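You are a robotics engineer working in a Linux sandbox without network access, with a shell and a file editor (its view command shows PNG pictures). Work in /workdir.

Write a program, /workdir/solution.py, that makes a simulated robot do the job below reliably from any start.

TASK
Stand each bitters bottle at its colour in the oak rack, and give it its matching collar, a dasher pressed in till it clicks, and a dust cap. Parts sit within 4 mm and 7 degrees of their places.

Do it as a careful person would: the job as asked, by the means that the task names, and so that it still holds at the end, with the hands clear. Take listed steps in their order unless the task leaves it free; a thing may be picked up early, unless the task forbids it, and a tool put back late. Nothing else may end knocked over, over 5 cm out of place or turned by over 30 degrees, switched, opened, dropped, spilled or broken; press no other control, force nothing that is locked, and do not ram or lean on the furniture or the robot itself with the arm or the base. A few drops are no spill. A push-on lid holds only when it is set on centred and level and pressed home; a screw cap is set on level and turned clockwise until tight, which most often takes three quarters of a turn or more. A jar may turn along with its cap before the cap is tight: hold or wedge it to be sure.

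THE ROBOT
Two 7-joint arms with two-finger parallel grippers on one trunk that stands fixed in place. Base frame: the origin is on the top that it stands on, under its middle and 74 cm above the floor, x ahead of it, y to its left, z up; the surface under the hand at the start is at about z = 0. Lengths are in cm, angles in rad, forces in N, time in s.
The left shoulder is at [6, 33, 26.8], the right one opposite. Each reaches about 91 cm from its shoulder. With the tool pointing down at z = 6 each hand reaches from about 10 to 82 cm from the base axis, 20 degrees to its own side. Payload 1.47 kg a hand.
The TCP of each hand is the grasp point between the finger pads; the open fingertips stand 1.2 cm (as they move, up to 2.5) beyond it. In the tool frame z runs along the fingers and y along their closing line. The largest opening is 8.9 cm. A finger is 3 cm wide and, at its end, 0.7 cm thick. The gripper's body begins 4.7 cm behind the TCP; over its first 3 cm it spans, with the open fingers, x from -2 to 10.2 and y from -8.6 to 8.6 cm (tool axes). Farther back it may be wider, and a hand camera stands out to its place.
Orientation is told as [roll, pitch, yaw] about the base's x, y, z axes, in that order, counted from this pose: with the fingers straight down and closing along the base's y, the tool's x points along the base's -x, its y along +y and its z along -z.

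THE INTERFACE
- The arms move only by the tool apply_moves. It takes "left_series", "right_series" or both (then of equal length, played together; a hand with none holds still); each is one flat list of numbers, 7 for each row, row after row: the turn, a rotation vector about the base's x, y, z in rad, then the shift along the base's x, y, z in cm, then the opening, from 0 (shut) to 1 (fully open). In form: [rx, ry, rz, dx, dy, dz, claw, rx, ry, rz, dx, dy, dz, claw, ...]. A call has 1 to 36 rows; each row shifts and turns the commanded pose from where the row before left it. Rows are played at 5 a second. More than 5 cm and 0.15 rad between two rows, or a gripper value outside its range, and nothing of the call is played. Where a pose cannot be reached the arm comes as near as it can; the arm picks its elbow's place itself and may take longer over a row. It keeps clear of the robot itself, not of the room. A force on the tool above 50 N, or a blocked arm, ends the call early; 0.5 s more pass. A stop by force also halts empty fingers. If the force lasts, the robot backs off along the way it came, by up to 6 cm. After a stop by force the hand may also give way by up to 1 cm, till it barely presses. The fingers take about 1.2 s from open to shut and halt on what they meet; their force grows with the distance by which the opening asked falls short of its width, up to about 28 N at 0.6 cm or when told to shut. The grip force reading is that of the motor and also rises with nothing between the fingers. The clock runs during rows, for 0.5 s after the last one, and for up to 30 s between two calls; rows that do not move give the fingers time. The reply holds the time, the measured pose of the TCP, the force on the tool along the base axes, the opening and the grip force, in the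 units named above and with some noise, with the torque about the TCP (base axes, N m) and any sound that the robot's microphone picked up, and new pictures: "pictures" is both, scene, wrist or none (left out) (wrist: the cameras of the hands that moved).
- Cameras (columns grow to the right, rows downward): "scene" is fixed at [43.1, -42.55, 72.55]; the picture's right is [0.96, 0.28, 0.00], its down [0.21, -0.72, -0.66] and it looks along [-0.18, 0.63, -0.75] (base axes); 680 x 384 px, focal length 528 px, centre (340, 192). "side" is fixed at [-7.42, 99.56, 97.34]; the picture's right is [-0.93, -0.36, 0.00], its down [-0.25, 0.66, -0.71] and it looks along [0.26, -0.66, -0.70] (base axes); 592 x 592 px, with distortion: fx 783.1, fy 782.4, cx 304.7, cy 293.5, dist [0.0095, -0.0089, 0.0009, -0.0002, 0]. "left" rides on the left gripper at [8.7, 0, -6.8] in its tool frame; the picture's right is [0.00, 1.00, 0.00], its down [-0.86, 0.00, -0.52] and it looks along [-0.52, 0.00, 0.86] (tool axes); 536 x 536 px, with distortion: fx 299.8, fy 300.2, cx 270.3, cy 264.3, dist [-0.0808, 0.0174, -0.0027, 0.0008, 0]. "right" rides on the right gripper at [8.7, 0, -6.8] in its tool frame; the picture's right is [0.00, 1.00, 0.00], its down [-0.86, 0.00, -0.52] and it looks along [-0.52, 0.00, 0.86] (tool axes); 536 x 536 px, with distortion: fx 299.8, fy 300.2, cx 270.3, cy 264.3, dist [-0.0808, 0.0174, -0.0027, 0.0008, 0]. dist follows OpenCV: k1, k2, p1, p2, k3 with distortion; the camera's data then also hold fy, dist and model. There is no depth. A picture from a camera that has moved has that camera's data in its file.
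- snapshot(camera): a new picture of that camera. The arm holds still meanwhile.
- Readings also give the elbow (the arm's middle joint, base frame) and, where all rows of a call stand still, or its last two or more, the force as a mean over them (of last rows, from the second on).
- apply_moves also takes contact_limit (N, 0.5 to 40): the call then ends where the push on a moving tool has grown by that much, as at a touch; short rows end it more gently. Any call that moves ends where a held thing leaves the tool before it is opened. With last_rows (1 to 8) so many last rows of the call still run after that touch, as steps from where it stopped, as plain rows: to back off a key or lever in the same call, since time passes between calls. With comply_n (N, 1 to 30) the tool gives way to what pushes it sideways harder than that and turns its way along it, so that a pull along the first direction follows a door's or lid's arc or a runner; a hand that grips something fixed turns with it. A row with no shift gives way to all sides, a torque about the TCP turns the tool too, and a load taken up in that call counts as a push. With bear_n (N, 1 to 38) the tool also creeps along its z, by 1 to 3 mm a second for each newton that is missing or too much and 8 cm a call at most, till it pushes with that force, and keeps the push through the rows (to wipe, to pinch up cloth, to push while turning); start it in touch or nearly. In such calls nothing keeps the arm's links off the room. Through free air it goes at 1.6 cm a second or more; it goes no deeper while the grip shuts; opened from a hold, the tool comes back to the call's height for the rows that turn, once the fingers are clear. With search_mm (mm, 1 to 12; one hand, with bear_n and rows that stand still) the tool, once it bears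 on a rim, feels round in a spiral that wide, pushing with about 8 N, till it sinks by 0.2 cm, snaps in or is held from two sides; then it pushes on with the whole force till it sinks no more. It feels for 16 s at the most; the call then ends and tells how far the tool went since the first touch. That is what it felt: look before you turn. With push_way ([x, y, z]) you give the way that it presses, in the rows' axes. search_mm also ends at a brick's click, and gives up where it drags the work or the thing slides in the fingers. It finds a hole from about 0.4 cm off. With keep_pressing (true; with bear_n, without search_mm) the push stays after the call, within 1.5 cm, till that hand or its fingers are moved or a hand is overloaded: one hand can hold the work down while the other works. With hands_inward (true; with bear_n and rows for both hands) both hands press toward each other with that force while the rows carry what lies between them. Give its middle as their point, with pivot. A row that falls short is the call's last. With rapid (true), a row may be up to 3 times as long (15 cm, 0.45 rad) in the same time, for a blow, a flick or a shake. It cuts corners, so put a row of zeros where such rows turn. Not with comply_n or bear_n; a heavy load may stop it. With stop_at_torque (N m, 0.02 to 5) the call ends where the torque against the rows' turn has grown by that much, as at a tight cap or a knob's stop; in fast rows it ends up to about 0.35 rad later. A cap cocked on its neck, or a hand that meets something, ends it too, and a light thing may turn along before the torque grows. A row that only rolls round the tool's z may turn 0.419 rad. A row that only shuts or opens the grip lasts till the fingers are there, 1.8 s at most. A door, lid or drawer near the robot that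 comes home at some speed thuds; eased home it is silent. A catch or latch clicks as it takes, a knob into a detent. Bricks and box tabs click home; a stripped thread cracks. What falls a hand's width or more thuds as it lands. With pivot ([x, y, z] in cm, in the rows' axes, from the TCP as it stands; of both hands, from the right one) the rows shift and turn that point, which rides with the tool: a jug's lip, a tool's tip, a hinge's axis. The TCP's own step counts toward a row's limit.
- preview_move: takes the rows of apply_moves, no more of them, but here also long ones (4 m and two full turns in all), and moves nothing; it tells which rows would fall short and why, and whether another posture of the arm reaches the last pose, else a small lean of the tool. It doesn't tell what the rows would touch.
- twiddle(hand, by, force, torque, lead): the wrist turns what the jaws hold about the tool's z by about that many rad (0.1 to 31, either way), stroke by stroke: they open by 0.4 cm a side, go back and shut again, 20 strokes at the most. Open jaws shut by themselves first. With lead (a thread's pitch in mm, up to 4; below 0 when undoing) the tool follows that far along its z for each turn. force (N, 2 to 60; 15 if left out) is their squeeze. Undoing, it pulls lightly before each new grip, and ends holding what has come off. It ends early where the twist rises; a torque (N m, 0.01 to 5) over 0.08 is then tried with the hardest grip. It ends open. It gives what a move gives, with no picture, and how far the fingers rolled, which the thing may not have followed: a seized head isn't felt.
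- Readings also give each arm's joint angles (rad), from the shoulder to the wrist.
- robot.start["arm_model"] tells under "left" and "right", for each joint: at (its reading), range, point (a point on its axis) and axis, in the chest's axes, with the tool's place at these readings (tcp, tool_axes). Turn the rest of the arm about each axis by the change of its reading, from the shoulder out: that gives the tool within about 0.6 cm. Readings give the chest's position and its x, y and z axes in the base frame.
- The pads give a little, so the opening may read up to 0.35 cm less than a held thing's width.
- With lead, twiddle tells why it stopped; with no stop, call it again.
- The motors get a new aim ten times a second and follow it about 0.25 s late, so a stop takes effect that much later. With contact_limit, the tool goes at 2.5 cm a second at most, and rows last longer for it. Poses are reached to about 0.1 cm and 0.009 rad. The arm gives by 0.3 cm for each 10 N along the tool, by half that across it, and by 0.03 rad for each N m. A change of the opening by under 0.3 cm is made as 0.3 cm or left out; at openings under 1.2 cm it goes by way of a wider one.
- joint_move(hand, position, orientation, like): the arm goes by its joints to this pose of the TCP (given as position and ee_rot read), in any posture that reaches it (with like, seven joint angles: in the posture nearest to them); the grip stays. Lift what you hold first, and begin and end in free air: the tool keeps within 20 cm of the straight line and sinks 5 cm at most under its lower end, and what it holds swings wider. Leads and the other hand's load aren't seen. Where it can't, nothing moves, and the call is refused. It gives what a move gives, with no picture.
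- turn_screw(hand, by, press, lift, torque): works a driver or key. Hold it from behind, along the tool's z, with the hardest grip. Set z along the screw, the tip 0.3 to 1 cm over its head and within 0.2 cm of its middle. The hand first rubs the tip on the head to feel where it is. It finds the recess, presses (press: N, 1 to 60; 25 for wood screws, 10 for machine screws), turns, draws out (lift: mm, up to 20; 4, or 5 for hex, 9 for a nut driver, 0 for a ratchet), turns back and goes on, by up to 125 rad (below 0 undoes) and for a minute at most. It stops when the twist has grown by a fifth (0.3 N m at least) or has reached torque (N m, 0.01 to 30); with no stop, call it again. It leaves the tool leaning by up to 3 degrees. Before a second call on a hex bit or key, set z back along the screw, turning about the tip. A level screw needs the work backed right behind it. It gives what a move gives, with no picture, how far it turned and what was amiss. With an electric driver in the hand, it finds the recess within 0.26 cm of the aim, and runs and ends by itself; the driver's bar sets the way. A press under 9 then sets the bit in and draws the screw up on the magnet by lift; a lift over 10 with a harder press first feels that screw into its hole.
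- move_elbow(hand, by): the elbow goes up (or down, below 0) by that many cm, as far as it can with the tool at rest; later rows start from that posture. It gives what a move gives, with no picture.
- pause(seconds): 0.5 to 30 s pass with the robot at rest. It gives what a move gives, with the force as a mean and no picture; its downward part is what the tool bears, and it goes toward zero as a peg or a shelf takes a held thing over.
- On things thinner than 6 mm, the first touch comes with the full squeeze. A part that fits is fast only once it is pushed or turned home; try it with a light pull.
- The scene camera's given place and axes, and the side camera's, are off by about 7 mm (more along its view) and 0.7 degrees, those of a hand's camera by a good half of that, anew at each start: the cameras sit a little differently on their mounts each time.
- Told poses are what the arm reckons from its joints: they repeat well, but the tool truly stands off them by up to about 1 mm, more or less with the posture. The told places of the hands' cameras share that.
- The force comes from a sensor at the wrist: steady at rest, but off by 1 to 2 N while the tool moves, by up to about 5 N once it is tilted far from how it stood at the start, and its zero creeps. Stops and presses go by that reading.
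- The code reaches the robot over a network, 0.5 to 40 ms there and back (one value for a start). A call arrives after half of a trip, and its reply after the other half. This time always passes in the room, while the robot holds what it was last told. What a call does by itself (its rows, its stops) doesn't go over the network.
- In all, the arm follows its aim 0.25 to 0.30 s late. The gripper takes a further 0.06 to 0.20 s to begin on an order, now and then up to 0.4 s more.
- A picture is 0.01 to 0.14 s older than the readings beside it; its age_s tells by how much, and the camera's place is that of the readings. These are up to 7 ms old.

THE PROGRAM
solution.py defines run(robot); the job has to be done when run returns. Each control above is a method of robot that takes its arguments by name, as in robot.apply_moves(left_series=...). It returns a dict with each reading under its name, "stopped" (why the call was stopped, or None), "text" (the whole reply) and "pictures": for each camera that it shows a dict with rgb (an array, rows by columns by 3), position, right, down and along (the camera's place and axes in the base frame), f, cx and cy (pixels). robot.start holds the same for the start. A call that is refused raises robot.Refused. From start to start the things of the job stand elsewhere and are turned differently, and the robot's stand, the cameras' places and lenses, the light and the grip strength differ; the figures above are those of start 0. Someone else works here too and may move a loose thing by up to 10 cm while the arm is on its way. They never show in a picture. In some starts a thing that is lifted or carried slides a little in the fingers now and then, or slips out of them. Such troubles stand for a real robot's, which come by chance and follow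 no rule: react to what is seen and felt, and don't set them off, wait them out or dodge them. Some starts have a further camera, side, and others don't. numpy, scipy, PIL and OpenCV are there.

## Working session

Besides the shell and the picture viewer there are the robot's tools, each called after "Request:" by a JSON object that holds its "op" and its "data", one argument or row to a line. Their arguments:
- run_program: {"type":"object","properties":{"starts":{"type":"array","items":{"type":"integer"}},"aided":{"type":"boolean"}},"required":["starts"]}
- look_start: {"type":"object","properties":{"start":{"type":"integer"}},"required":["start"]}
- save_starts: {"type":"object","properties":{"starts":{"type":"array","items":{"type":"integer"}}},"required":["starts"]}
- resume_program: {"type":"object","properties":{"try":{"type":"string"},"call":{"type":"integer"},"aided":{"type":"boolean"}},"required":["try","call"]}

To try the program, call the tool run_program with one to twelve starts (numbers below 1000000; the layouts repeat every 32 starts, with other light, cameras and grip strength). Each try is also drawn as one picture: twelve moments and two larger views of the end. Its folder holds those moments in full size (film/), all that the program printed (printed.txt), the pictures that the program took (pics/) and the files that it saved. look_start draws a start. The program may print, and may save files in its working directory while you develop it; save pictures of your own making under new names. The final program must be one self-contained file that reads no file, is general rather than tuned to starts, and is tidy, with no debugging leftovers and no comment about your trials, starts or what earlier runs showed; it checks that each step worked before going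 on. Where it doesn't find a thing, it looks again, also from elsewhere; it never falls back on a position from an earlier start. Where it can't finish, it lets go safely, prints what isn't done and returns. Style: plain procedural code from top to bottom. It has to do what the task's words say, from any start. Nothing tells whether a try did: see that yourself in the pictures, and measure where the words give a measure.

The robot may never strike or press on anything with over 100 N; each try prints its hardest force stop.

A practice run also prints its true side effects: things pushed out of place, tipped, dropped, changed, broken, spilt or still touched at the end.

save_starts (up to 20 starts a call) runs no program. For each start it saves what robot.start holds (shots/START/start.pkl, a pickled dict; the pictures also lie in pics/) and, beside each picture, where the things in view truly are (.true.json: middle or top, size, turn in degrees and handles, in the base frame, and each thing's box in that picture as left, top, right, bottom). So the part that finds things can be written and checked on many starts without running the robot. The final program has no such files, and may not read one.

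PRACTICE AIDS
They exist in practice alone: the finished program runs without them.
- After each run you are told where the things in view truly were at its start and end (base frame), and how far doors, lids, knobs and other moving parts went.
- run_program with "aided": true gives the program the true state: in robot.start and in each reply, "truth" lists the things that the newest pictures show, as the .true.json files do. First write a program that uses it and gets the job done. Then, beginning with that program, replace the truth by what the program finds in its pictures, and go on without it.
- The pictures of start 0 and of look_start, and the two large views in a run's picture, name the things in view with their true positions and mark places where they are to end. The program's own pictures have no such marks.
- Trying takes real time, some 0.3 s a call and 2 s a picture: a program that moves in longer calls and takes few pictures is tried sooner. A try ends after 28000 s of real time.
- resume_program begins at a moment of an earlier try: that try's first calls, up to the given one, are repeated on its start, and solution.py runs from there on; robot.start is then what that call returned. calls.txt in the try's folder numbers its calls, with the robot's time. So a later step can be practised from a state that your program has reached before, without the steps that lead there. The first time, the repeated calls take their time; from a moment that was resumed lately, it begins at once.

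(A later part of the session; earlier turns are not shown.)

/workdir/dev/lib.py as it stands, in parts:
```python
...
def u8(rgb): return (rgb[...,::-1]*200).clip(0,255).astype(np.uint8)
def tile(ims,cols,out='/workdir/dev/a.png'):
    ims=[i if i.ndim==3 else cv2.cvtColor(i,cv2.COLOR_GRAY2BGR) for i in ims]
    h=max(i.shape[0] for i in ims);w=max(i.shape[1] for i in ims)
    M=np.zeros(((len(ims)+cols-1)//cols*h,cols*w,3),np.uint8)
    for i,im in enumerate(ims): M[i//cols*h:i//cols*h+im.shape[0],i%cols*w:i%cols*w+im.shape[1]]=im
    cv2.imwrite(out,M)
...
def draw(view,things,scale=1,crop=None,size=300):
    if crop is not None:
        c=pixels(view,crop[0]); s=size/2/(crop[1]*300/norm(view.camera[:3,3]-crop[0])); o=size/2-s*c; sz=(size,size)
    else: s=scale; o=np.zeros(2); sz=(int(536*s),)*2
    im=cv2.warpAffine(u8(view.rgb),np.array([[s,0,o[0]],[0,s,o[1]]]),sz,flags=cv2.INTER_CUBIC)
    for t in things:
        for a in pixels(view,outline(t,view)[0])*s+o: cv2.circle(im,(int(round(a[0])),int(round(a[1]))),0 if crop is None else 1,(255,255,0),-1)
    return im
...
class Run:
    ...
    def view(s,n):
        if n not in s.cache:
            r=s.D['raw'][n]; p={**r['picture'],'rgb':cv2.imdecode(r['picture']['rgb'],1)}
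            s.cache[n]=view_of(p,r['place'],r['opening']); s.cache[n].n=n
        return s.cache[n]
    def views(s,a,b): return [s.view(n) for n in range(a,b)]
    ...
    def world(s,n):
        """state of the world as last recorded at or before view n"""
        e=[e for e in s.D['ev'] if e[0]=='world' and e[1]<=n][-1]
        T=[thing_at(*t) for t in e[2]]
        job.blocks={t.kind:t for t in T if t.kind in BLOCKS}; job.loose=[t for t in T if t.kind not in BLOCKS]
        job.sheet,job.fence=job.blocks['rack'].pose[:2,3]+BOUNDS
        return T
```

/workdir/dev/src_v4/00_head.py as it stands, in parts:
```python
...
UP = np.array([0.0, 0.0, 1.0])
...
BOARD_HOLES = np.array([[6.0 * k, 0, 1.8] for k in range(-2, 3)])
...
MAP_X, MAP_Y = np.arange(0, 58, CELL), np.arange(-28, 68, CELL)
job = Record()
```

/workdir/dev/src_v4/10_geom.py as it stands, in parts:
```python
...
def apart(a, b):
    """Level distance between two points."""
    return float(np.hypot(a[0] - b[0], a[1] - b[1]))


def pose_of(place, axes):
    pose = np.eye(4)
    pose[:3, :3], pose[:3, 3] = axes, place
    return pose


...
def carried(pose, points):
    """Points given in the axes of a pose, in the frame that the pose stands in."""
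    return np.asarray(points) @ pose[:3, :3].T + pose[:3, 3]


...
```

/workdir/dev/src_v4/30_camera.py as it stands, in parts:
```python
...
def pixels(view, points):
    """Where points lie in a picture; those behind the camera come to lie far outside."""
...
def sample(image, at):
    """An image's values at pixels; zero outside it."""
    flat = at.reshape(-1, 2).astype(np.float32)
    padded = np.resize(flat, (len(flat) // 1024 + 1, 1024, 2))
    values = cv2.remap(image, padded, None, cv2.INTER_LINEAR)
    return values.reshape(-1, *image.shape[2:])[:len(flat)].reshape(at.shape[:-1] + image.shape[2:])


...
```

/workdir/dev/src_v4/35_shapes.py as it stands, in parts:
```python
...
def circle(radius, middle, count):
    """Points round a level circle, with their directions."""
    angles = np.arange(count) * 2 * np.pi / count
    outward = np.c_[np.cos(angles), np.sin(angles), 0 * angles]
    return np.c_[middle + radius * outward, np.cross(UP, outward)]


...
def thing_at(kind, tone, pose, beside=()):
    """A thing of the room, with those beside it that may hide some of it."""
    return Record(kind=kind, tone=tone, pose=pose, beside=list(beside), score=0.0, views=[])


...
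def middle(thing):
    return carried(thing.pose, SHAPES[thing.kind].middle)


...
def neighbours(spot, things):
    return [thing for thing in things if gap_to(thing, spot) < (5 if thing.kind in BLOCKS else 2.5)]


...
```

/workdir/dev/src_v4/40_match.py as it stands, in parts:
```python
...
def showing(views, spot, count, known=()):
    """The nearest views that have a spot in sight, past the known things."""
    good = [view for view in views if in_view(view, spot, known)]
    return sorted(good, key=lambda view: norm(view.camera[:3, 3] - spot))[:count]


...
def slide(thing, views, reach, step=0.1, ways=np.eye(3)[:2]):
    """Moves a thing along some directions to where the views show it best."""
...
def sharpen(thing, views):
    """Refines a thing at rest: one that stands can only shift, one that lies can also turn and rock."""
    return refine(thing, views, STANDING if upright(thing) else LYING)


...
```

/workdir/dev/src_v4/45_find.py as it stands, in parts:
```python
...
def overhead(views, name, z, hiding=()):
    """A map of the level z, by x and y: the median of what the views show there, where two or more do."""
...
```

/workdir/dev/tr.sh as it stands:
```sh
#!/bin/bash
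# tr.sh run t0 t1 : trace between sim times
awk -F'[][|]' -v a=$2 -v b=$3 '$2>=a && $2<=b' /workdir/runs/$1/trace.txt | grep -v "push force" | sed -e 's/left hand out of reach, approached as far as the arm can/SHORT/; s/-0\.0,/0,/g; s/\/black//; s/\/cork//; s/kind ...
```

Request:
{"op": "run_program", "data": {
  "starts": [5,7,10,13,15,17,18,19,80,92],
  "aided": true
}}

```text
start 5: the program ran to its end; ended at 1055 s after 611 calls; force stops 0; side effects: none; picture: runs/018_start5/film.png
truly, at the start (base frame, cm): oak bitters rack middle [44.7, 16.5, 1.7], turned -92.0 degrees; red bitters bottle middle [29.8, -4.4, 5.2], turned 16.0 degrees; red collar middle [34.5, 15.5, 2.5], turned -90.0 degrees; black dust cap middle [24.2, 30.7, 2.9], turned -89.0 degrees; orange bitters bottle middle [39.1, -9.8, 5.2], turned 89.0 degrees; orange collar middle [34.5, 33.5, 2.5], turned -90.0 degrees; black dust cap middle [14.7, 26.5, 1.1], turned -57.0 degrees; yellow bitters bottle middle [19.3, -3.7, 5.2], turned 178.0 degrees; yellow collar middle [33.6, 8.5, 2.5], turned -31.0 degrees; black dust cap middle [25.2, 20.7, 2.9], turned 32.0 degrees; green bitters bottle middle [27.9, -11.2, 5.2], turned 85.0 degrees; green collar middle [34.5, 21.5, 2.5], turned -90.0 degrees; black dust cap middle [19.5, 18.1, 1.1], turned 24.0 degrees; purple bitters bottle middle [34.4, 1.9, 5.2], turned -90.0 degrees; purple collar middle [34.5, 27.5, 2.5], turned -90.0 degrees; black dust cap middle [19.3, 13.6, 1.1], turned -89.0 degrees
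truly, at the end (base frame, cm): oak bitters rack middle [44.7, 16.5, 1.7], turned -92.0 degrees; red bitters bottle middle [46.2, 29.6, 6.4], turned 77.0 degrees; red collar middle [46.2, 29.7, 9.9], turned -59.0 degrees; black dust cap middle [46.2, 29.6, 13.7], turned -88.0 degrees; orange bitters bottle middle [45.9, 23.0, 6.4], turned 135.0 degrees; orange collar middle [45.9, 23.0, 9.9], turned -106.0 degrees; black dust cap middle [45.7, 16.4, 13.7], turned -42.0 degrees; yellow bitters bottle middle [45.7, 16.4, 6.4], turned -137.0 degrees; yellow collar middle [45.8, 16.4, 9.9], turned -16.0 degrees; black dust cap middle [45.9, 23.0, 13.7], turned 47.0 degrees; green bitters bottle middle [45.5, 9.8, 6.4], turned 116.0 degrees; green collar middle [45.5, 9.8, 9.9], turned -104.0 degrees; black dust cap middle [45.3, 3.2, 13.7], turned -6.0 degrees; purple bitters bottle middle [45.3, 3.2, 6.4], turned -76.0 degrees; purple collar middle [45.4, 3.2, 9.9], turned -120.0 degrees; black dust cap middle [45.5, 9.8, 13.7], turned -118.0 degrees
All five bottles are complete.

start 7: the program ran to its end; ended at 1023 s after 582 calls; force stops 0; side effects: none; picture: runs/018_start7/film.png
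truly, at the start (base frame, cm): oak bitters rack middle [44.7, 16.8, 1.7], turned -92.0 degrees; red bitters bottle middle [28.8, -3.7, 5.2], turned -84.0 degrees; red collar middle [35.6, 14.5, 2.5], turned -43.0 degrees; black dust cap middle [16.9, 39.3, 1.1], turned 28.0 degrees; orange bitters bottle middle [39.4, -9.5, 5.2], turned -144.0 degrees; orange collar middle [38.1, 37.7, 0.7], turned -41.0 degrees; black dust cap middle [17.0, 25.3, 1.1], turned 23.0 degrees; yellow bitters bottle middle [14.7, 4.2, 5.2], turned 121.0 degrees; yellow collar middle [34.5, 9.1, 2.5], turned -91.0 degrees; black dust cap middle [23.7, 21.3, 2.9], turned -91.0 degrees; green bitters bottle middle [21.1, -6.2, 5.2], turned 41.0 degrees; green collar middle [34.7, 21.1, 2.5], turned -91.0 degrees; black dust cap middle [14.2, 18.6, 1.1], turned 178.0 degrees; purple bitters bottle middle [35.6, -1.5, 5.2], turned -103.0 degrees; purple collar middle [33.8, 31.4, 2.5], turned -88.0 degrees; black dust cap middle [18.2, 12.5, 1.1], turned -157.0 degrees
truly, at the end (base frame, cm): oak bitters rack middle [44.8, 16.8, 1.7], turned -92.0 degrees; red bitters bottle middle [46.3, 30.0, 6.4], turned -26.0 degrees; red collar middle [46.3, 30.0, 9.9], turned -13.0 degrees; black dust cap middle [45.2, 3.5, 13.7], turned -33.0 degrees; orange bitters bottle middle [45.9, 23.3, 6.4], turned -101.0 degrees; orange collar middle [46.0, 23.2, 9.9], turned -57.0 degrees; black dust cap middle [46.3, 29.9, 13.7], turned 5.0 degrees; yellow bitters bottle middle [45.7, 16.7, 6.4], turned 165.0 degrees; yellow collar middle [45.8, 16.7, 9.9], turned -75.0 degrees; black dust cap middle [45.4, 10.0, 13.7], turned -90.0 degrees; green bitters bottle middle [45.4, 10.1, 6.4], turned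 86.0 degrees; green collar middle [45.4, 10.2, 9.9], turned -105.0 degrees; black dust cap middle [45.8, 16.7, 13.7], turned -154.0 degrees; purple bitters bottle middle [45.2, 3.6, 6.4], turned -87.0 degrees; purple collar middle [45.3, 3.5, 9.9], turned -118.0 degrees; black dust cap middle [45.9, 23.3, 13.7], turned -105.0 degrees
All five bottles are complete.

start 10: the program ran to its end; ended at 1020 s after 585 calls; force stops 0; side effects: none; picture: runs/018_start10/film.png
truly, at the start (base frame, cm): oak bitters rack middle [45.4, 25.4, 1.7], turned -86.0 degrees; red bitters bottle middle [26.9, 2.1, 5.2], turned -129.0 degrees; red collar middle [34.5, 25.5, 2.5], turned -90.0 degrees; black dust cap middle [18.9, 45.5, 1.1], turned 174.0 degrees; orange bitters bottle middle [37.4, 1.3, 5.2], turned -109.0 degrees; orange collar middle [38.3, 47.4, 1.5], turned 153.0 degrees; black dust cap middle [22.0, 35.1, 2.9], turned 3.0 degrees; yellow bitters bottle middle [23.5, 10.4, 5.2], turned -78.0 degrees; yellow collar middle [35.7, 18.8, 2.5], turned 2.0 degrees; black dust cap middle [16.5, 30.3, 1.1], turned -141.0 degrees; green bitters bottle middle [5.8, 10.3, 5.2], turned -49.0 degrees; green collar middle [33.7, 30.7, 2.5], turned 83.0 degrees; black dust cap middle [19.2, 25.0, 1.1], turned -125.0 degrees; purple bitters bottle middle [36.3, 9.4, 5.2], turned -90.0 degrees; purple collar middle [34.5, 37.5, 2.5], turned -90.0 degrees; black dust cap middle [21.4, 17.6, 2.9], turned 13.0 degrees
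truly, at the end (base frame, cm): oak bitters rack middle [45.4, 25.4, 1.7], turned -86.0 degrees; red bitters bottle middle [45.4, 38.7, 6.4], turned -69.0 degrees; red collar middle [45.4, 38.6, 9.9], turned -59.0 degrees; black dust cap middle [47.3, 12.2, 13.7], turned 114.0 degrees; orange bitters bottle middle [45.8, 32.0, 6.4], turned -63.0 degrees; orange collar middle [45.9, 32.0, 9.9], turned 96.0 degrees; black dust cap middle [46.8, 18.8, 13.7], turned -12.0 degrees; yellow bitters bottle middle [46.4, 25.5, 6.4], turned -32.0 degrees; yellow collar middle [46.5, 25.4, 9.9], turned 4.0 degrees; black dust cap middle [46.4, 25.5, 13.7], turned -171.0 degrees; green bitters bottle middle [46.8, 18.9, 6.4], turned 112.0 degrees; green collar middle [46.8, 18.9, 9.9], turned 67.0 degrees; black dust cap middle [45.3, 38.6, 13.7], turned -94.0 degrees; purple bitters bottle middle [47.3, 12.3, 6.4], turned -75.0 degrees; purple collar middle [47.4, 12.2, 9.9], turned -135.0 degrees; black dust cap middle [45.9, 32.0, 13.7], turned 59.0 degrees
All five bottles are complete.

start 13: the program ran to its end; ended at 3088 s after 1584 calls; force stops 0; side effects: db dasher red on the floor; picture: runs/018_start13/film.png
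truly, at the start (base frame, cm): oak bitters rack middle [43.9, 24.8, 1.7], turned 90.0 degrees; red bitters bottle middle [21.4, 8.2, 5.2], turned -100.0 degrees; red collar middle [34.5, 25.5, 2.5], turned -90.0 degrees; black dust cap middle [25.0, 41.6, 2.9], turned 68.0 degrees; orange bitters bottle middle [39.6, 0.0, 5.2], turned -107.0 degrees; orange collar middle [36.7, 48.8, 0.7], turned -95.0 degrees; black dust cap middle [21.8, 35.4, 2.9], turned -93.0 degrees; yellow bitters bottle middle [8.5, 10.6, 5.2], turned -155.0 degrees; yellow collar middle [34.5, 19.5, 2.5], turned -90.0 degrees; black dust cap middle [16.3, 29.4, 1.1], turned -166.0 degrees; green bitters bottle middle [15.6, -0.5, 5.2], turned 30.0 degrees; green collar middle [34.5, 31.5, 2.5], turned -90.0 degrees; black dust cap middle [25.4, 23.9, 2.9], turned 18.0 degrees; purple bitters bottle middle [35.8, 6.6, 5.2], turned -96.0 degrees; purple collar middle [34.5, 37.5, 2.5], turned -90.0 degrees; black dust cap middle [26.6, 17.5, 2.9], turned -18.0 degrees
truly, at the end (base frame, cm): oak bitters rack middle [43.9, 24.8, 1.7], turned 90.0 degrees; red bitters bottle middle [43.1, 11.6, 6.4], turned -70.0 degrees; red collar middle [43.1, 11.6, 9.9], turned -104.0 degrees; black dust cap middle [43.0, 24.8, 13.7], turned 23.0 degrees; orange bitters bottle middle [43.1, 18.1, 6.4], turned -77.0 degrees; orange collar middle [43.1, 18.1, 9.9], turned -140.0 degrees; black dust cap middle [43.1, 38.1, 13.7], turned -93.0 degrees; yellow bitters bottle middle [43.1, 24.8, 6.4], turned -142.0 degrees; yellow collar middle [43.2, 24.8, 9.9], turned -75.0 degrees; black dust cap middle [43.2, 31.4, 13.7], turned -151.0 degrees; green bitters bottle middle [43.1, 31.4, 6.4], turned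 105.0 degrees; green collar middle [43.2, 31.4, 9.9], turned -89.0 degrees; black dust cap middle [25.4, 23.9, 2.9], turned 18.0 degrees; purple bitters bottle middle [43.1, 38.0, 6.4], turned -50.0 degrees; purple collar middle [43.1, 38.0, 9.9], turned -90.0 degrees; black dust cap middle [43.0, 18.1, 13.7], turned -3.0 degrees
Not done: the dasher for red is not fitted; the cap for red is not fitted.

start 15: the program ran to its end; ended at 1044 s after 593 calls; force stops 0; side effects: none; picture: runs/018_start15/film.png
truly, at the start (base frame, cm): oak bitters rack middle [46.4, 15.8, 1.7], turned -89.0 degrees; red bitters bottle middle [24.2, -2.0, 5.2], turned -46.0 degrees; red collar middle [36.1, 22.5, 2.5], turned -89.0 degrees; black dust cap middle [20.1, 41.2, 0.8], turned 95.0 degrees; orange bitters bottle middle [35.8, -2.3, 5.2], turned -89.0 degrees; orange collar middle [34.9, 44.6, 1.5], turned 160.0 degrees; black dust cap middle [23.4, 38.3, 2.9], turned 164.0 degrees; yellow bitters bottle middle [24.5, 6.6, 5.2], turned -120.0 degrees; yellow collar middle [36.4, 14.8, 2.5], turned 44.0 degrees; black dust cap middle [19.3, 30.8, 1.1], turned -12.0 degrees; green bitters bottle middle [17.0, 4.4, 5.2], turned -153.0 degrees; green collar middle [35.9, 28.5, 2.5], turned -89.0 degrees; black dust cap middle [15.0, 22.7, 1.1], turned 145.0 degrees; purple bitters bottle middle [32.1, 6.4, 5.2], turned -107.0 degrees; purple collar middle [35.8, 34.5, 2.5], turned -89.0 degrees; black dust cap middle [14.3, 17.2, 1.1], turned 58.0 degrees
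truly, at the end (base frame, cm): oak bitters rack middle [46.4, 15.8, 1.7], turned -89.0 degrees; red bitters bottle middle [47.2, 29.0, 6.4], turned 14.0 degrees; red collar middle [47.2, 29.0, 9.9], turned -74.0 degrees; black dust cap middle [47.2, 29.1, 13.7], turned -28.0 degrees; orange bitters bottle middle [47.3, 22.4, 6.4], turned -44.0 degrees; orange collar middle [47.3, 22.4, 9.9], turned 41.0 degrees; black dust cap middle [47.3, 22.4, 13.7], turned 134.0 degrees; yellow bitters bottle middle [47.3, 15.8, 6.4], turned -90.0 degrees; yellow collar middle [47.4, 15.8, 9.9], turned 58.0 degrees; black dust cap middle [47.5, 2.7, 13.7], turned -72.0 degrees; green bitters bottle middle [47.4, 9.2, 6.4], turned -110.0 degrees; green collar middle [47.4, 9.1, 9.9], turned -104.0 degrees; black dust cap middle [47.4, 15.8, 13.7], turned 145.0 degrees; purple bitters bottle middle [47.5, 2.7, 6.4], turned -92.0 degrees; purple collar middle [47.5, 2.6, 9.9], turned -134.0 degrees; black dust cap middle [47.4, 9.2, 13.7], turned 88.0 degrees
All five bottles are complete.

start 17: the program ran to its end; ended at 949 s after 562 calls; force stops 0; side effects: none; picture: runs/018_start17/film.png
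truly, at the start (base frame, cm): oak bitters rack middle [45.6, 21.7, 1.7], turned -94.0 degrees; red bitters bottle middle [24.2, 9.5, 5.2], turned -96.0 degrees; red collar middle [35.9, 25.2, 2.5], turned -88.0 degrees; black dust cap middle [14.9, 44.0, 1.1], turned -89.0 degrees; orange bitters bottle middle [32.6, 3.3, 5.2], turned -88.0 degrees; orange collar middle [36.3, 42.2, 2.5], turned -25.0 degrees; black dust cap middle [17.3, 34.7, 1.1], turned 90.0 degrees; yellow bitters bottle middle [9.2, 18.9, 5.2], turned 115.0 degrees; yellow collar middle [36.2, 19.2, 2.5], turned -88.0 degrees; black dust cap middle [17.3, 29.7, 1.1], turned 154.0 degrees; green bitters bottle middle [13.7, 8.7, 5.2], turned 55.0 degrees; green collar middle [35.7, 31.2, 2.5], turned -88.0 degrees; black dust cap middle [16.6, 24.3, 1.1], turned 18.0 degrees; purple bitters bottle middle [30.6, 10.7, 5.2], turned -68.0 degrees; purple collar middle [35.4, 37.2, 2.5], turned -88.0 degrees; black dust cap middle [19.3, 18.1, 1.1], turned -15.0 degrees
truly, at the end (base frame, cm): oak bitters rack middle [45.6, 21.7, 1.7], turned -94.0 degrees; red bitters bottle middle [47.4, 34.8, 6.4], turned -38.0 degrees; red collar middle [47.5, 34.9, 9.9], turned -72.0 degrees; black dust cap middle [46.6, 21.5, 13.7], turned -179.0 degrees; orange bitters bottle middle [47.0, 28.2, 6.4], turned -43.0 degrees; orange collar middle [47.0, 28.2, 9.9], turned -56.0 degrees; black dust cap middle [46.1, 15.0, 13.7], turned 46.0 degrees; yellow bitters bottle middle [46.5, 21.6, 6.4], turned 159.0 degrees; yellow collar middle [46.6, 21.6, 9.9], turned -73.0 degrees; black dust cap middle [45.6, 8.4, 13.7], turned 138.0 degrees; green bitters bottle middle [46.1, 15.1, 6.4], turned 103.0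 degrees; green collar middle [46.1, 15.0, 9.9], turned -102.0 degrees; black dust cap middle [47.4, 34.9, 13.7], turned 18.0 degrees; purple bitters bottle middle [45.6, 8.5, 6.4], turned -55.0 degrees; purple collar middle [45.6, 8.4, 9.9], turned -133.0 degrees; black dust cap middle [47.0, 28.2, 13.7], turned 30.0 degrees
All five bottles are complete.

start 18: the program ran to its end; ended at 925 s after 552 calls; force stops 0; side effects: none; picture: runs/018_start18/film.png
truly, at the start (base frame, cm): oak bitters rack middle [46.7, 20.1, 1.7], turned -90.0 degrees; red bitters bottle middle [29.4, 3.2, 5.2], turned -127.0 degrees; red collar middle [34.5, 25.5, 2.5], turned -90.0 degrees; black dust cap middle [14.8, 42.7, 1.1], turned -104.0 degrees; orange bitters bottle middle [36.3, 3.4, 5.2], turned 105.0 degrees; orange collar middle [32.4, 45.9, 2.5], turned -10.0 degrees; black dust cap middle [19.1, 34.4, 1.1], turned -7.0 degrees; yellow bitters bottle middle [12.9, 9.4, 5.2], turned -178.0 degrees; yellow collar middle [34.5, 19.5, 2.5], turned -90.0 degrees; black dust cap middle [22.8, 29.5, 2.9], turned 47.0 degrees; green bitters bottle middle [22.3, 3.2, 5.2], turned -62.0 degrees; green collar middle [34.5, 31.5, 2.5], turned -90.0 degrees; black dust cap middle [17.0, 23.7, 1.1], turned -104.0 degrees; purple bitters bottle middle [32.7, 11.1, 5.2], turned -68.0 degrees; purple collar middle [36.3, 36.8, 2.5], turned -115.0 degrees; black dust cap middle [16.8, 16.0, 1.1], turned -161.0 degrees
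truly, at the end (base frame, cm): oak bitters rack middle [46.7, 20.1, 1.7], turned -90.0 degrees; red bitters bottle middle [47.6, 33.4, 6.4], turned -67.0 degrees; red collar middle [47.6, 33.4, 9.9], turned -76.0 degrees; black dust cap middle [47.7, 13.6, 13.7], turned -179.0 degrees; orange bitters bottle middle [47.7, 26.7, 6.4], turned 137.0 degrees; orange collar middle [47.8, 26.7, 9.9], turned -39.0 degrees; black dust cap middle [47.6, 6.9, 13.7], turned -37.0 degrees; yellow bitters bottle middle [47.6, 20.2, 6.4], turned -117.0 degrees; yellow collar middle [47.7, 20.1, 9.9], turned -75.0 degrees; black dust cap middle [47.6, 33.4, 13.7], turned 62.0 degrees; green bitters bottle middle [47.7, 13.5, 6.4], turned -33.0 degrees; green collar middle [47.7, 13.5, 9.9], turned -105.0 degrees; black dust cap middle [47.7, 20.2, 13.7], turned -89.0 degrees; purple bitters bottle middle [47.6, 6.9, 6.4], turned -54.0 degrees; purple collar middle [47.7, 6.9, 9.9], turned -160.0 degrees; black dust cap middle [47.8, 26.7, 13.7], turned -117.0 degrees
All five bottles are complete.

start 19: the program ran to its end; ended at 919 s after 573 calls; force stops 0; side effects: none; picture: runs/018_start19/film.png
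truly, at the start (base frame, cm): oak bitters rack middle [45.0, 23.1, 1.7], turned -89.0 degrees; red bitters bottle middle [28.9, 8.5, 5.2], turned -106.0 degrees; red collar middle [34.5, 25.5, 2.5], turned -90.0 degrees; black dust cap middle [14.9, 45.4, 1.1], turned 20.0 degrees; orange bitters bottle middle [45.0, 1.4, 5.2], turned 141.0 degrees; orange collar middle [33.6, 43.6, 2.5], turned 154.0 degrees; black dust cap middle [22.5, 40.3, 2.9], turned 11.0 degrees; yellow bitters bottle middle [16.1, 10.1, 5.2], turned -39.0 degrees; yellow collar middle [34.4, 17.5, 2.5], turned 50.0 degrees; black dust cap middle [18.8, 28.7, 1.1], turned 162.0 degrees; green bitters bottle middle [33.8, 1.8, 5.2], turned 67.0 degrees; green collar middle [38.2, 32.1, 0.7], turned -62.0 degrees; black dust cap middle [19.3, 22.5, 1.1], turned 71.0 degrees; purple bitters bottle middle [36.7, 9.6, 5.2], turned -99.0 degrees; purple collar middle [34.5, 37.5, 2.5], turned -90.0 degrees; black dust cap middle [19.9, 17.6, 1.1], turned 110.0 degrees
truly, at the end (base frame, cm): oak bitters rack middle [45.0, 23.1, 1.7], turned -89.0 degrees; red bitters bottle middle [45.8, 36.2, 6.4], turned -60.0 degrees; red collar middle [45.9, 36.2, 9.9], turned -75.0 degrees; black dust cap middle [46.1, 23.1, 13.7], turned -71.0 degrees; orange bitters bottle middle [45.8, 29.7, 6.4], turned 173.0 degrees; orange collar middle [45.9, 29.7, 9.9], turned 124.0 degrees; black dust cap middle [45.9, 36.2, 13.7], turned -18.0 degrees; yellow bitters bottle middle [46.0, 23.1, 6.4], turned 21.0 degrees; yellow collar middle [46.1, 23.1, 9.9], turned 62.0 degrees; black dust cap middle [46.2, 9.8, 13.7], turned 117.0 degrees; green bitters bottle middle [46.1, 16.5, 6.4], turned 96.0 degrees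; green collar middle [46.1, 16.5, 9.9], turned -104.0 degrees; black dust cap middle [46.1, 16.6, 13.7], turned 56.0 degrees; purple bitters bottle middle [46.2, 9.8, 6.4], turned -83.0 degrees; purple collar middle [46.3, 9.8, 9.9], turned -136.0 degrees; black dust cap middle [45.9, 29.8, 13.7], turned 109.0 degrees
All five bottles are complete.

start 80: the program ran to its end; ended at 1250 s after 718 calls; force stops 0; side effects: none; picture: runs/018_start80/film.png
truly, at the start (base frame, cm): oak bitters rack middle [45.1, 14.9, 1.7], turned -86.0 degrees; red bitters bottle middle [29.3, -3.6, 5.2], turned -108.0 degrees; red collar middle [29.3, 16.3, 2.5], turned -100.0 degrees; black dust cap middle [18.8, 40.4, 1.1], turned 69.0 degrees; orange bitters bottle middle [45.5, -7.9, 5.2], turned -67.0 degrees; orange collar middle [37.4, 38.0, 0.7], turned 101.0 degrees; black dust cap middle [15.3, 27.4, 0.8], turned -93.0 degrees; yellow bitters bottle middle [16.5, -2.3, 5.2], turned 41.0 degrees; yellow collar middle [28.3, 10.3, 2.5], turned -100.0 degrees; black dust cap middle [16.2, 25.2, 0.8], turned -94.0 degrees; green bitters bottle middle [32.1, -10.4, 5.2], turned -118.0 degrees; green collar middle [30.3, 22.2, 2.5], turned -100.0 degrees; black dust cap middle [17.4, 19.4, 2.9], turned 54.0 degrees; purple bitters bottle middle [35.8, 1.2, 5.2], turned -86.0 degrees; purple collar middle [30.8, 27.1, 2.5], turned -102.0 degrees; black dust cap middle [23.8, 3.6, 1.1], turned 145.0 degrees
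truly, at the end (base frame, cm): oak bitters rack middle [45.2, 14.9, 1.7], turned -86.0 degrees; red bitters bottle middle [45.2, 28.2, 6.4], turned -65.0 degrees; red collar middle [45.3, 28.2, 9.9], turned -72.0 degrees; black dust cap middle [46.1, 14.9, 13.7], turned 69.0 degrees; orange bitters bottle middle [45.7, 21.6, 6.4], turned -37.0 degrees; orange collar middle [45.7, 21.6, 9.9], turned 69.0 degrees; black dust cap middle [45.7, 21.6, 13.7], turned -94.0 degrees; yellow bitters bottle middle [46.1, 14.9, 6.4], turned 86.0 degrees; yellow collar middle [46.1, 14.9, 9.9], turned -69.0 degrees; black dust cap middle [45.2, 28.2, 13.7], turned -31.0 degrees; green bitters bottle middle [46.5, 8.3, 6.4], turned -89.0 degrees; green collar middle [46.5, 8.4, 9.9], turned -100.0 degrees; black dust cap middle [46.6, 8.3, 13.7], turned 69.0 degrees; purple bitters bottle middle [47.0, 1.8, 6.4], turned -71.0 degrees; purple collar middle [47.0, 1.8, 9.9], turned -130.0 degrees; black dust cap middle [47.0, 1.8, 13.7], turned 161.0 degrees
All five bottles are complete.

start 92: the program ran to its end; ended at 1180 s after 660 calls; force stops 0; side effects: none; picture: runs/018_start92/film.png
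truly, at the start (base frame, cm): oak bitters rack middle [46.1, 24.2, 1.7], turned -89.0 degrees; red bitters bottle middle [24.3, 5.9, 5.2], turned -23.0 degrees; red collar middle [35.5, 23.7, 2.5], turned -180.0 degrees; black dust cap middle [18.5, 42.5, 0.8], turned -108.0 degrees; orange bitters bottle middle [29.0, -0.6, 5.2], turned -166.0 degrees; orange collar middle [35.5, 49.6, 1.5], turned -28.0 degrees; black dust cap middle [17.8, 40.6, 0.8], turned 151.0 degrees; yellow bitters bottle middle [9.7, 8.6, 5.2], turned 180.0 degrees; yellow collar middle [33.5, 19.4, 2.5], turned 172.0 degrees; black dust cap middle [15.1, 30.4, 1.1], turned -139.0 degrees; green bitters bottle middle [16.3, 14.0, 5.2], turned 1.0 degrees; green collar middle [33.4, 33.8, 2.5], turned -90.0 degrees; black dust cap middle [18.7, 24.5, 1.1], turned 65.0 degrees; purple bitters bottle middle [35.8, 9.9, 5.2], turned -99.0 degrees; purple collar middle [33.4, 39.8, 2.5], turned -90.0 degrees; black dust cap middle [20.9, 19.6, 2.9], turned -113.0 degrees
truly, at the end (base frame, cm): oak bitters rack middle [46.1, 24.2, 1.7], turned -89.0 degrees; red bitters bottle middle [46.9, 37.4, 6.4], turned 36.0 degrees; red collar middle [46.9, 37.4, 9.9], turned -150.0 degrees; black dust cap middle [46.9, 37.4, 13.7], turned 26.0 degrees; orange bitters bottle middle [47.0, 30.8, 6.4], turned -106.0 degrees; orange collar middle [47.1, 30.7, 9.9], turned -77.0 degrees; black dust cap middle [47.0, 30.9, 13.7], turned -120.0 degrees; yellow bitters bottle middle [47.1, 24.2, 6.4], turned -120.0 degrees; yellow collar middle [47.1, 24.1, 9.9], turned -173.0 degrees; black dust cap middle [47.2, 17.5, 13.7], turned -154.0 degrees; green bitters bottle middle [47.1, 17.6, 6.4],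 turned 32.0 degrees; green collar middle [47.2, 17.6, 9.9], turned -106.0 degrees; black dust cap middle [47.1, 24.2, 13.7], turned 50.0 degrees; purple bitters bottle middle [47.3, 11.0, 6.4], turned -83.0 degrees; purple collar middle [47.3, 10.9, 9.9], turned -135.0 degrees; black dust cap middle [47.2, 10.9, 13.7], turned -99.0 degrees
All five bottles are complete.
```

```bash
cd /workdir/dev; python3 an.py '018_start*' | grep -v "survey v" | cut -c1-170 | head -120
```

```text
===== 018_start10
[345|183] last collar/yellow@[35.5,18.8,2.5]as0.00 d=[-0.1,0,0.0] r=[0,0,0.0]
[345|183] pick v31-32 4s False collar/yellow@[35.6,18.8,2.5]as0.80 w4.3
[369|195] look_for v32-36 19s collar/orange@[38.3,47.4,1.4]a[0.43,0.9,0.0]s0.56 dasher@[29.9,11.9,1.3]a[-0.83,-0.55,-0.0]s0.56 dasher@[31.8,48.6,1.5]a[-0.63,-0.54,0.56]s0
[369|195] try collar yellow #1 collar/yellow@[32.5,21.3,2.5]as0.80
[735|409] sits dasher@[45.8,32.0,12.4]as0.27 d=[0.02,-0.02,0.09] r=[0,0,0.0]
[1020|585] end 1167 {'red': 4, 'orange': 4, 'yellow': 4, 'green': 4, 'purple': 4}

skipped 0 click N 15.7 elbow zmin 42.4 Fmax 25.0 views 87
===== 018_start13
[123|65] probe bottle number=3 height=0.10 touched=True [2.1, 2.2]
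[388|217]   ! ['heard: thud'] w 4.2
[390|218]   ! ['heard: thud'] w 4.2
[391|218] pick v34-35 7s False collar/orange@[36.6,48.8,0.65]as0.72 w4.2
[413|230] look_for v35-39 16s dasher@[27.9,8.0,1.3]a[-1.0,-0.04,0.01]s0.47 dasher@[36.7,48.7,1.9]as0.33 collar/orange@[42.0,6.5,1.5]a[0.31,-0.69,0.65]s0.69
[413|230] try collar orange #1 collar/orange@[42.0,6.5,1.5]a[0.31,-0.69,0.65]s0.69
[437|240] examine v39-42 15s False collar/orange@[42.7,7.2,1.5]a[0.09,0.75,0.65]s0.14
[461|252] look_for v42-46 19s dasher@[28.0,8.1,1.3]a[-1.0,-0.02,0.01]s0.57 collar/orange@[36.5,48.8,0.65]as0.47 dasher@[37.2,47.7,1.3]a[0.74,-0.68,-0.01]s0.31
[461|252] try collar orange #2 collar/orange@[36.5,48.8,0.65]as0.47
[612|339] last dasher@[29.0,31.4,2.5]as0.54 d=[0.1,-0.3,0.0] r=[0,0,0.0]
[658|374] last dasher@[29.0,37.5,2.5]as0.58 d=[0.2,-0.3,0.0] r=[0,0,0.0]
[762|436] sits dasher@[43.0,18.2,12.4]as0.31 d=[0,0.03,0.04] r=[0,0,0.0]
[803|459] examine v70-73 17s False dasher@[36.6,48.2,1.3]a[0.95,-0.3,0.05]s0.10
[831|474] look_for v73-77 21s dasher@[44.7,1.2,1.9]as0.28
[831|474] try dasher red #1 dasher@[44.7,1.2,1.9]as0.28
[858|484] examine v77-80 17s False dasher@[45.5,1.6,1.5]a[-0.78,0.29,0.55]s0.05
[885|496] look_for v80-84 21s dasher@[35.4,48.0,1.2]a[0.17,-0.77,-0.62]s0.38
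[885|496] try dasher red #2 dasher@[35.4,48.0,1.2]a[0.17,-0.77,-0.62]s0.38
[940|521] look_for v87-91 23s dasher@[25.3,15.8,1.5]a[0.16,0.81,0.56]s0.57
[940|521] try dasher red #3 dasher@[25.3,15.8,1.5]a[0.16,0.81,0.56]s0.57
[1071|579] look_for v106-110 19s cap@[25.3,24.0,2.9]as0.54 dasher@[41.6,42.8,1.2]a[0.37,0.74,-0.56]s0.54
[1125|601] look_for v113-117 21s cap@[25.3,24.0,2.9]as0.54 dasher@[25.2,16.1,1.5]a[0.57,0.6,0.57]s0.60
[1454|775] sits dasher@[43.1,11.5,12.4]as0.03 d=[0.02,-0.08,0.05] r=[0,0,0.0]
[1454|775] plan hold=None
[1457|776] loosen v159-159 2s None
[1791|931] look_for v204-208 20s wanted {('dasher', 'cork'): 1} 
[1897|988] look_for v222-226 22s wanted {('dasher', 'cork'): 1} 
[2029|1054] plan hold=None
[2034|1055] loosen v247-247 4s None
[3084|1582] sits cap@[43.2,38.0,13.7]as0.67 d=[0.16,-0.31,0.04] r=[0,0,0.0]
[3088|1584] end 2793 {'red': 2, 'orange': 4, 'yellow': 4, 'green': 4, 'purple': 4}

skipped 82 click N 15.9 elbow zmin 25.2 Fmax 24.7 views 415
===== 018_start15
[446|230] probe collar number=0 height=0.26 touched=True []
[887|516] plan hold=None
[922|533] put_down v74-74 20s [28.9,3.9,0.83]
[922|533] loosen v73-74 37s [28.9,3.9,0.83]
[948|545] look_for v74-78 18s cap@[29.9,4.0,0.86]a[1.0,0,-0.03]s0.71
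[948|545] try cap red #1 cap@[29.9,4.0,0.86]a[1.0,0,-0.03]s0.71
[1044|593] end 1172 {'red': 4, 'orange': 4, 'yellow': 4, 'green': 4, 'purple': 4}

skipped 0 click N 21.4 elbow zmin 45.81 Fmax 28.9 views 87
===== 018_start17
[100|51] probe bottle number=0 height=0.43 touched=True []
[676|399]   ! ['stopped in row 7 (left hand): the held thing left the tool'] w 0.0
[681|401] pick v52-53 12s False dasher@[30.2,30.9,2.5]as0.56 w4.0
[705|413] look_for v53-57 17s 
[705|413] try dasher red #1 dasher@[30.1,30.9,2.5]as0.57
[949|562] end 1090 {'red': 4, 'orange': 4, 'yellow': 4, 'green': 4, 'purple': 4}

skipped 0 click N 28.2 elbow zmin 44.49 Fmax 31.2 views 78
===== 018_start18
[216|116] probe bottle number=1 height=0.01 touched=True [0.01]
[643|382] sits dasher@[47.6,26.8,12.5]as0.31 d=[0.02,0,0.12] r=[0,0,0.0]
[716|425] grip dasher@[47.6,33.3,17.3]as0.60 d=[-0.2,-0.01,0.3] r=[0,1.0,-0.0]
[925|552] end 1085 {'red': 4, 'orange': 4, 'yellow': 4, 'green': 4, 'purple': 4}

skipped 0 click N 19.7 elbow zmin 46.21 Fmax 32.1 views 79
===== 018_start19
[307|171] seat bottle/green@[46.1,16.6,6.4]as0.27 d=[0.07,0,-0.01] r=[0,0,0.0]
[318|176] put_down v30-30 12s [30.0,7.2,0.04]
[363|209] try collar green #1 collar/green@[30.0,7.2,0.65]as0.73
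[440|251] probe collar number=0 height=-0.44 touched=True []
[632|380] probe dasher number=0 height=0.29 touched=True []
[919|573] end 1090 {'red': 4, 'orange': 4, 'yellow': 4, 'green': 4, 'purple': 4}

skipped 0 click N 19.4 elbow zmin 43.8 Fmax 28.4 views 85
===== 018_start5
[702|407] seat bottle/red@[46.1,29.6,6.5]as0.24 d=[0.07,-0.03,0.11] r=[0,0,0.0]
[719|413] put_down v60-60 15s [30.6,-3.0,1.3]
[757|443] try dasher red #1 dasher@[30.2,-3.7,1.3]a[-0.69,-0.72,-0.0]s0.53
[833|475] sits dasher@[46.1,29.7,12.4]as0.19 d=[0.05,0.04,0.08] r=[0,0,0.0]
[1055|611] end 1164 {'red': 4, 'orange': 4, 'yellow': 4, 'green': 4, 'purple': 4}

skipped 0 click N 15.2 elbow zmin 40.21 Fmax 28.7 views 97
===== 018_start7
[207|108]   ! ['stopped in row 6 (left hand): the held thing left the tool'] w 0.0
[212|110] pick v19-20 13s False bottle/orange@[39.5,-9.6,5.2]as0.68 w3.4
[237|122] look_for v20-24 20s wanted {('cup', 'copper'): 1} collar/red@[35.6,14.6,2.5]as0.55
[237|122] try bottle orange #1 bottle/orange@[39.5,-9.5,5.2]as0.72
[311|161] probe bottle number=0 height=0.31 touched=True []
[732|415] last dasher@[37.7,37.9,1.9]as0.06 d=[-0.3,0.2,0.0] r=[0,0,0.0]
[732|415] pick v60-61 4s False dasher@[38.0,37.7,1.9]as0.44 w4.0
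[757|427] look_for v61-65 18s wanted {('cup', 'copper'): 1} dasher@[28.4,38.4,1.4]a[-0.79,-0.29,0.55]s0.42
[757|427] try dasher red #1 dasher@[28.4,38.4,1.4]a[-0.79,-0.29,0.55]s0.42
[813|456] sits dasher@[46.2,30.0,12.4]as0.32 d=[-0.01,0.05,0.08] r=[0,0,0.0]
[1023|582] end 1146 {'red': 4, 'orange': 4, 'yellow': 4, 'green': 4, 'purple': 4}

skipped 0 click N 15.7 elbow zmin 45.39 Fmax 24.7 views 89
===== 018_start80
[104|55] probe bottle number=1 height=0.07 touched=True [0.07]
[790|492] plan hold=None
[790|492] try cap orange #1 cap@[16.3,25.2,0.85]a[1.0,-0.07,-0.02]s0.70
[826|506] way votes=0.00
[826|506] plan hold=False
[834|509] nudge z=[-0.5,0.14,-0.85] x=[-0.26,-0.97,0.0] way=[-0.19,-3.0,0.0]
[845|516] loosen v70-70 18s [16.2,25.2,0.84]
[866|528] look_for v70-74 21s wanted {('cup', 'copper'): 1} cap@[15.3,27.4,0.83]a[-1.0,0.04,-0.01]s0.82 cap@[16.1,23.9,0.84]a[1.0,-0.04,0.01]s0.68
[866|528] try cap orange #2 cap@[16.1,23.9,0.84]a[1.0,-0.04,0.01]s0.68
[903|542] way votes=0.00
[903|542] plan hold=False
[918|553] pick v77-78 10s False cap@[16.1,23.9,0.87]a[1.0,-0.08,-0.0]s0.63 w2.3
[918|553] loosen v77-78 12s [16.1,23.9,0.87]
[935|565] look_for v78-82 15s wanted {('cup', 'copper'): 1} cap@[15.3,27.5,0.83]a[-1.0,0.05,-0.01]s0.78 cap@[16.1,24.0,0.82]a[1.0,-0.06,0.01]s0.65
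[935|565] plan hold=None
[964|581] put_down v83-83 12s [32.5,-0.4,1.8]
[1134|661] put_down v100-100 15s [32.8,-0.56,1.8]
[1158|673] try cap red #1 cap@[32.7,-0.72,0.86]a[-0.72,-0.7,0.0]s0.75
[1250|718] end 1328 {'red': 4, 'orange': 4, 'yellow': 4, 'green': 4, 'purple': 4}
```

```bash
cd /workdir/dev; ./tr.sh 018_start13 0 80 400 | head -3;  ./tr.sh 018_start13 372 415 220; cat > t28.py <<'E'
exec(open('/workdir/dev/lib.py').read())
R=Run('018_start13'); c=np.array([36.6,48.8,1.])
ok=[n for n in list(range(10))+[34,35,36,37] if sample(R.view(n).clear,pixels(R.view(n),c[None]))[0]>.5]; print(ok)
tile([draw(R.view(n),[],crop=(c,8),size=330) for n in ok[:8]],4)
E
python3 t28.py
```

```text
[40|32] survey views0-10 135s wanted {} odd: dasher@[27.87,8.04,1.26]a[-1.0,-0.04,0.01]s0.47
[40|32] try bottle purple attempt=0 bottle/purple@[35.81,6.61,5.2]as0.64
[40|32] examine views10-10 0s True bottle/purple@[35.81,6.61,5.2]as0.64
[373|206] probe collar number=0 height=-0.05 touched=True
[376|209] sits target=collar/yellow@[42.99,24.88,9.9]as0.79 d=[-0.09,-0.03,0.0] r=[0,0.0,0.0]
[376|209] try collar orange attempt=0 collar/orange@[36.61,48.79,0.65]as0.72
[376|209] examine views34-34 0s True collar/orange@[36.61,48.79,0.65]as0.72
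[376|211] plan cost0.77 z[0,0,-1.0] x[0.5,0.87,-0.0] grip[0,0,2.73][0,0.0,-1.0] w2.9/4.3
[388|217]   ! apply_moves ['heard: thud'] w 4.23
[390|218]   ! apply_moves ['heard: thud'] w 4.23
[391|218] pick views34-35 7s False collar/orange@[36.61,48.79,0.65]as0.72 w4.23
[413|230] look_for views35-39 16s wanted {} odd: dasher@[27.87,8.04,1.26]a[-1.0,-0.04,0.01]s0.47 dasher/cork@[36.72,48.74,1.91]as0.33 collar/orange@[41.98,6.49,1.52]a[0.31,-0.69,0.65]s0.69
[413|230] try collar orange attempt=1 collar/orange@[41.98,6.49,1.52]a[0.31,-0.69,0.65]s0.69
[0, 1, 2, 4, 8, 9, 34, 35, 36, 37]
```

View /workdir/dev/a.png

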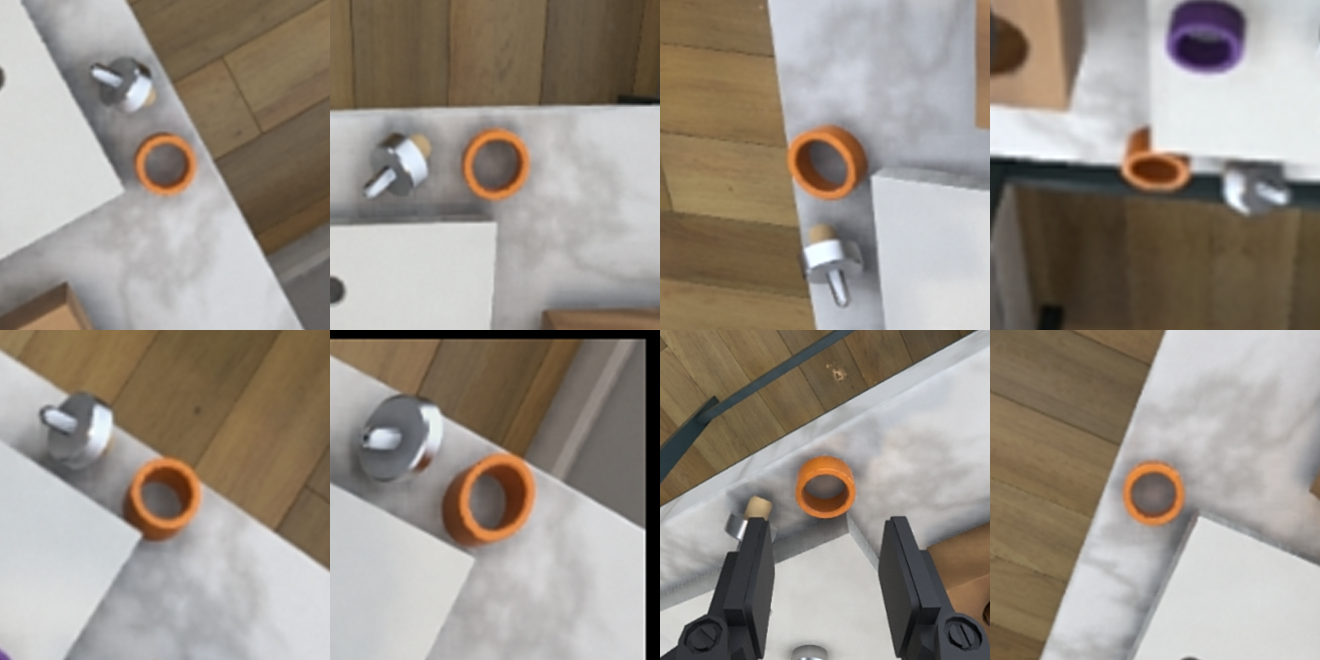

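```bash
cd /workdir/dev; cat > t29.py <<'E'
exec(open('/workdir/dev/lib.py').read())
R=Run('018_start13'); V=R.views(0,10); T=R.world(10)
print([ (t.kind,middle(t).round(1).tolist()) for t in T if t.kind in('dasher','board')])
b=job.blocks['board']
for hole in carried(b.pose, BOARD_HOLES):
    near=showing(V,hole+UP,5); d=thing_at('dasher','cork',pose_of(hole,np.eye(3)),[b]); sharpen(slide(d,near,.4,.2),near); print(hole,d.score,middle(d))
im=u8(overhead(V,'rgb',2.0))[::-1,::-1]; im=cv2.resize(im,None,fx=3,fy=3,interpolation=cv2.INTER_CUBIC)[:, :900]
for t in T:
    x,y,_=middle(t); cv2.circle(im,(int((MAP_Y[-1]-y)*12),int((MAP_X[-1]-x)*12)),3,(0,0,255) if t.kind=='dasher' else (255,0,0),-1)
cv2.imwrite('a.png',im)
E
python3 t29.py
```

```text
[('board', [28.9, 31.5, 0.9]), ('dasher', [28.9, 25.5, 2.5]), ('dasher', [29.0, 31.5, 2.5]), ('dasher', [28.9, 37.5, 2.5]), ('dasher', [27.9, 8.0, 1.3]), ('dasher', [36.5, 48.7, 1.9])]
[28.937 19.513  1.792] 0.07244682871330413 [28.329 19.105  2.527]
[28.933 25.513  1.792] 0.5321979089611436 [28.946 25.499  2.527]
[28.93  31.513  1.792] 0.6144593947664151 [28.953 31.538  2.526]
[28.926 37.513  1.792] 0.6192198151826542 [28.937 37.513  2.526]
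[28.923 43.513  1.792] 0.10971575358620583 [28.348 43.693  2.527]
```

View /workdir/dev/a.png

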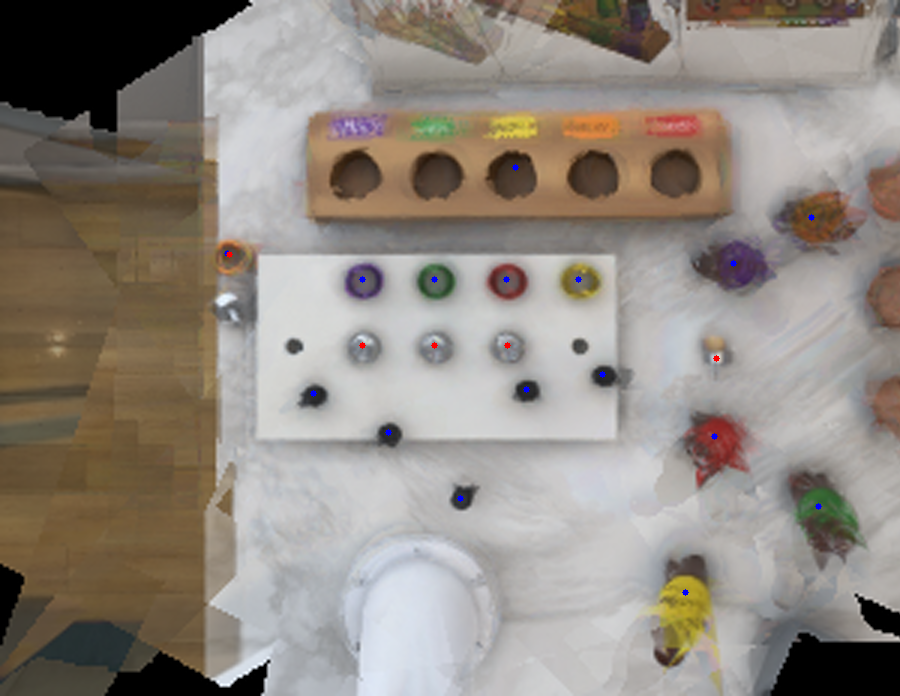

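```bash
cd /workdir/dev; ./tr.sh 018_start13 900 1130 200 | grep -v "carry\|grip\|jm" | head -30; cat > t30.py <<'E'
exec(open('/workdir/dev/lib.py').read())
R=Run('018_start13'); ims=[]
for n0,n1,c in ((87,91,(25.3,15.8,1.5)),(106,110,(41.6,42.8,1.2))):
    T=R.world(n1); d=[t for t in T if t.kind=='dasher' and apart(middle(t),c)<1]
    for t in d: t.beside=neighbours(middle(t),[o for o in T if o is not t])
    ims+=[draw(R.view(n),d,crop=(np.array(c),4),size=300) for n in range(n0,n1)]
tile(ims,4)
E
python3 t30.py
```

```text
[912|506] examine views84-87 21s False dasher@[35.21,47.73,1.41]a[-0.94,0.34,-0.02]s0.08
[940|521] look_for views87-91 23s wanted {} odd: dasher@[25.3,15.84,1.49]a[0.16,0.81,0.56]s0.57
[940|521] try dasher red attempt=3 dasher@[25.3,15.84,1.49]a[0.16,0.81,0.56]s0.57
[960|530] examine views91-94 17s False dasher@[25.97,16.53,1.22]a[-0.42,-0.7,-0.58]s0.21
[985|542] look_for views94-98 20s wanted {} odd: dasher@[50.51,9.84,1.3]a[0.37,-0.93,0.02]s0.31
[985|542] try dasher red attempt=4 dasher@[50.51,9.84,1.3]a[0.37,-0.93,0.02]s0.31
[985|542] examine views98-98 0s False dasher@[50.51,9.84,1.3]a[0.37,-0.93,0.02]s0.31
[1014|554] look_for views98-102 21s wanted {} odd: dasher@[51.5,46.71,1.49]a[-0.3,-0.76,0.58]s0.27
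[1014|554] try dasher red attempt=5 dasher@[51.5,46.71,1.49]a[-0.3,-0.76,0.58]s0.27
[1014|554] examine views102-102 0s False dasher@[51.5,46.71,1.49]a[-0.3,-0.76,0.58]s0.27
[1046|567] look_for views102-106 22s wanted {} odd: dasher@[23.9,-4.66,1.22]a[-0.36,-0.76,-0.54]s0.31
[1046|567] try dasher red attempt=6 dasher@[23.9,-4.66,1.22]a[-0.36,-0.76,-0.54]s0.31
[1046|567] examine views106-106 0s False dasher@[23.9,-4.66,1.22]a[-0.36,-0.76,-0.54]s0.31
[1071|579] look_for views106-110 19s wanted {} odd: cap@[25.31,23.98,2.9]as0.54 dasher@[41.56,42.82,1.2]a[0.37,0.74,-0.56]s0.54
[1071|579] try dasher red attempt=7 dasher@[41.56,42.82,1.2]a[0.37,0.74,-0.56]s0.54
[1099|589] examine views110-113 19s False dasher@[41.49,42.19,1.2]a[0.27,-0.77,-0.58]s0.29
[1125|601] look_for views113-117 21s wanted {} odd: cap@[25.31,23.98,2.9]as0.54 dasher@[25.22,16.07,1.48]a[0.57,0.6,0.57]s0.60
[1125|601] try dasher red attempt=8 dasher@[25.22,16.07,1.48]a[0.57,0.6,0.57]s0.60
```

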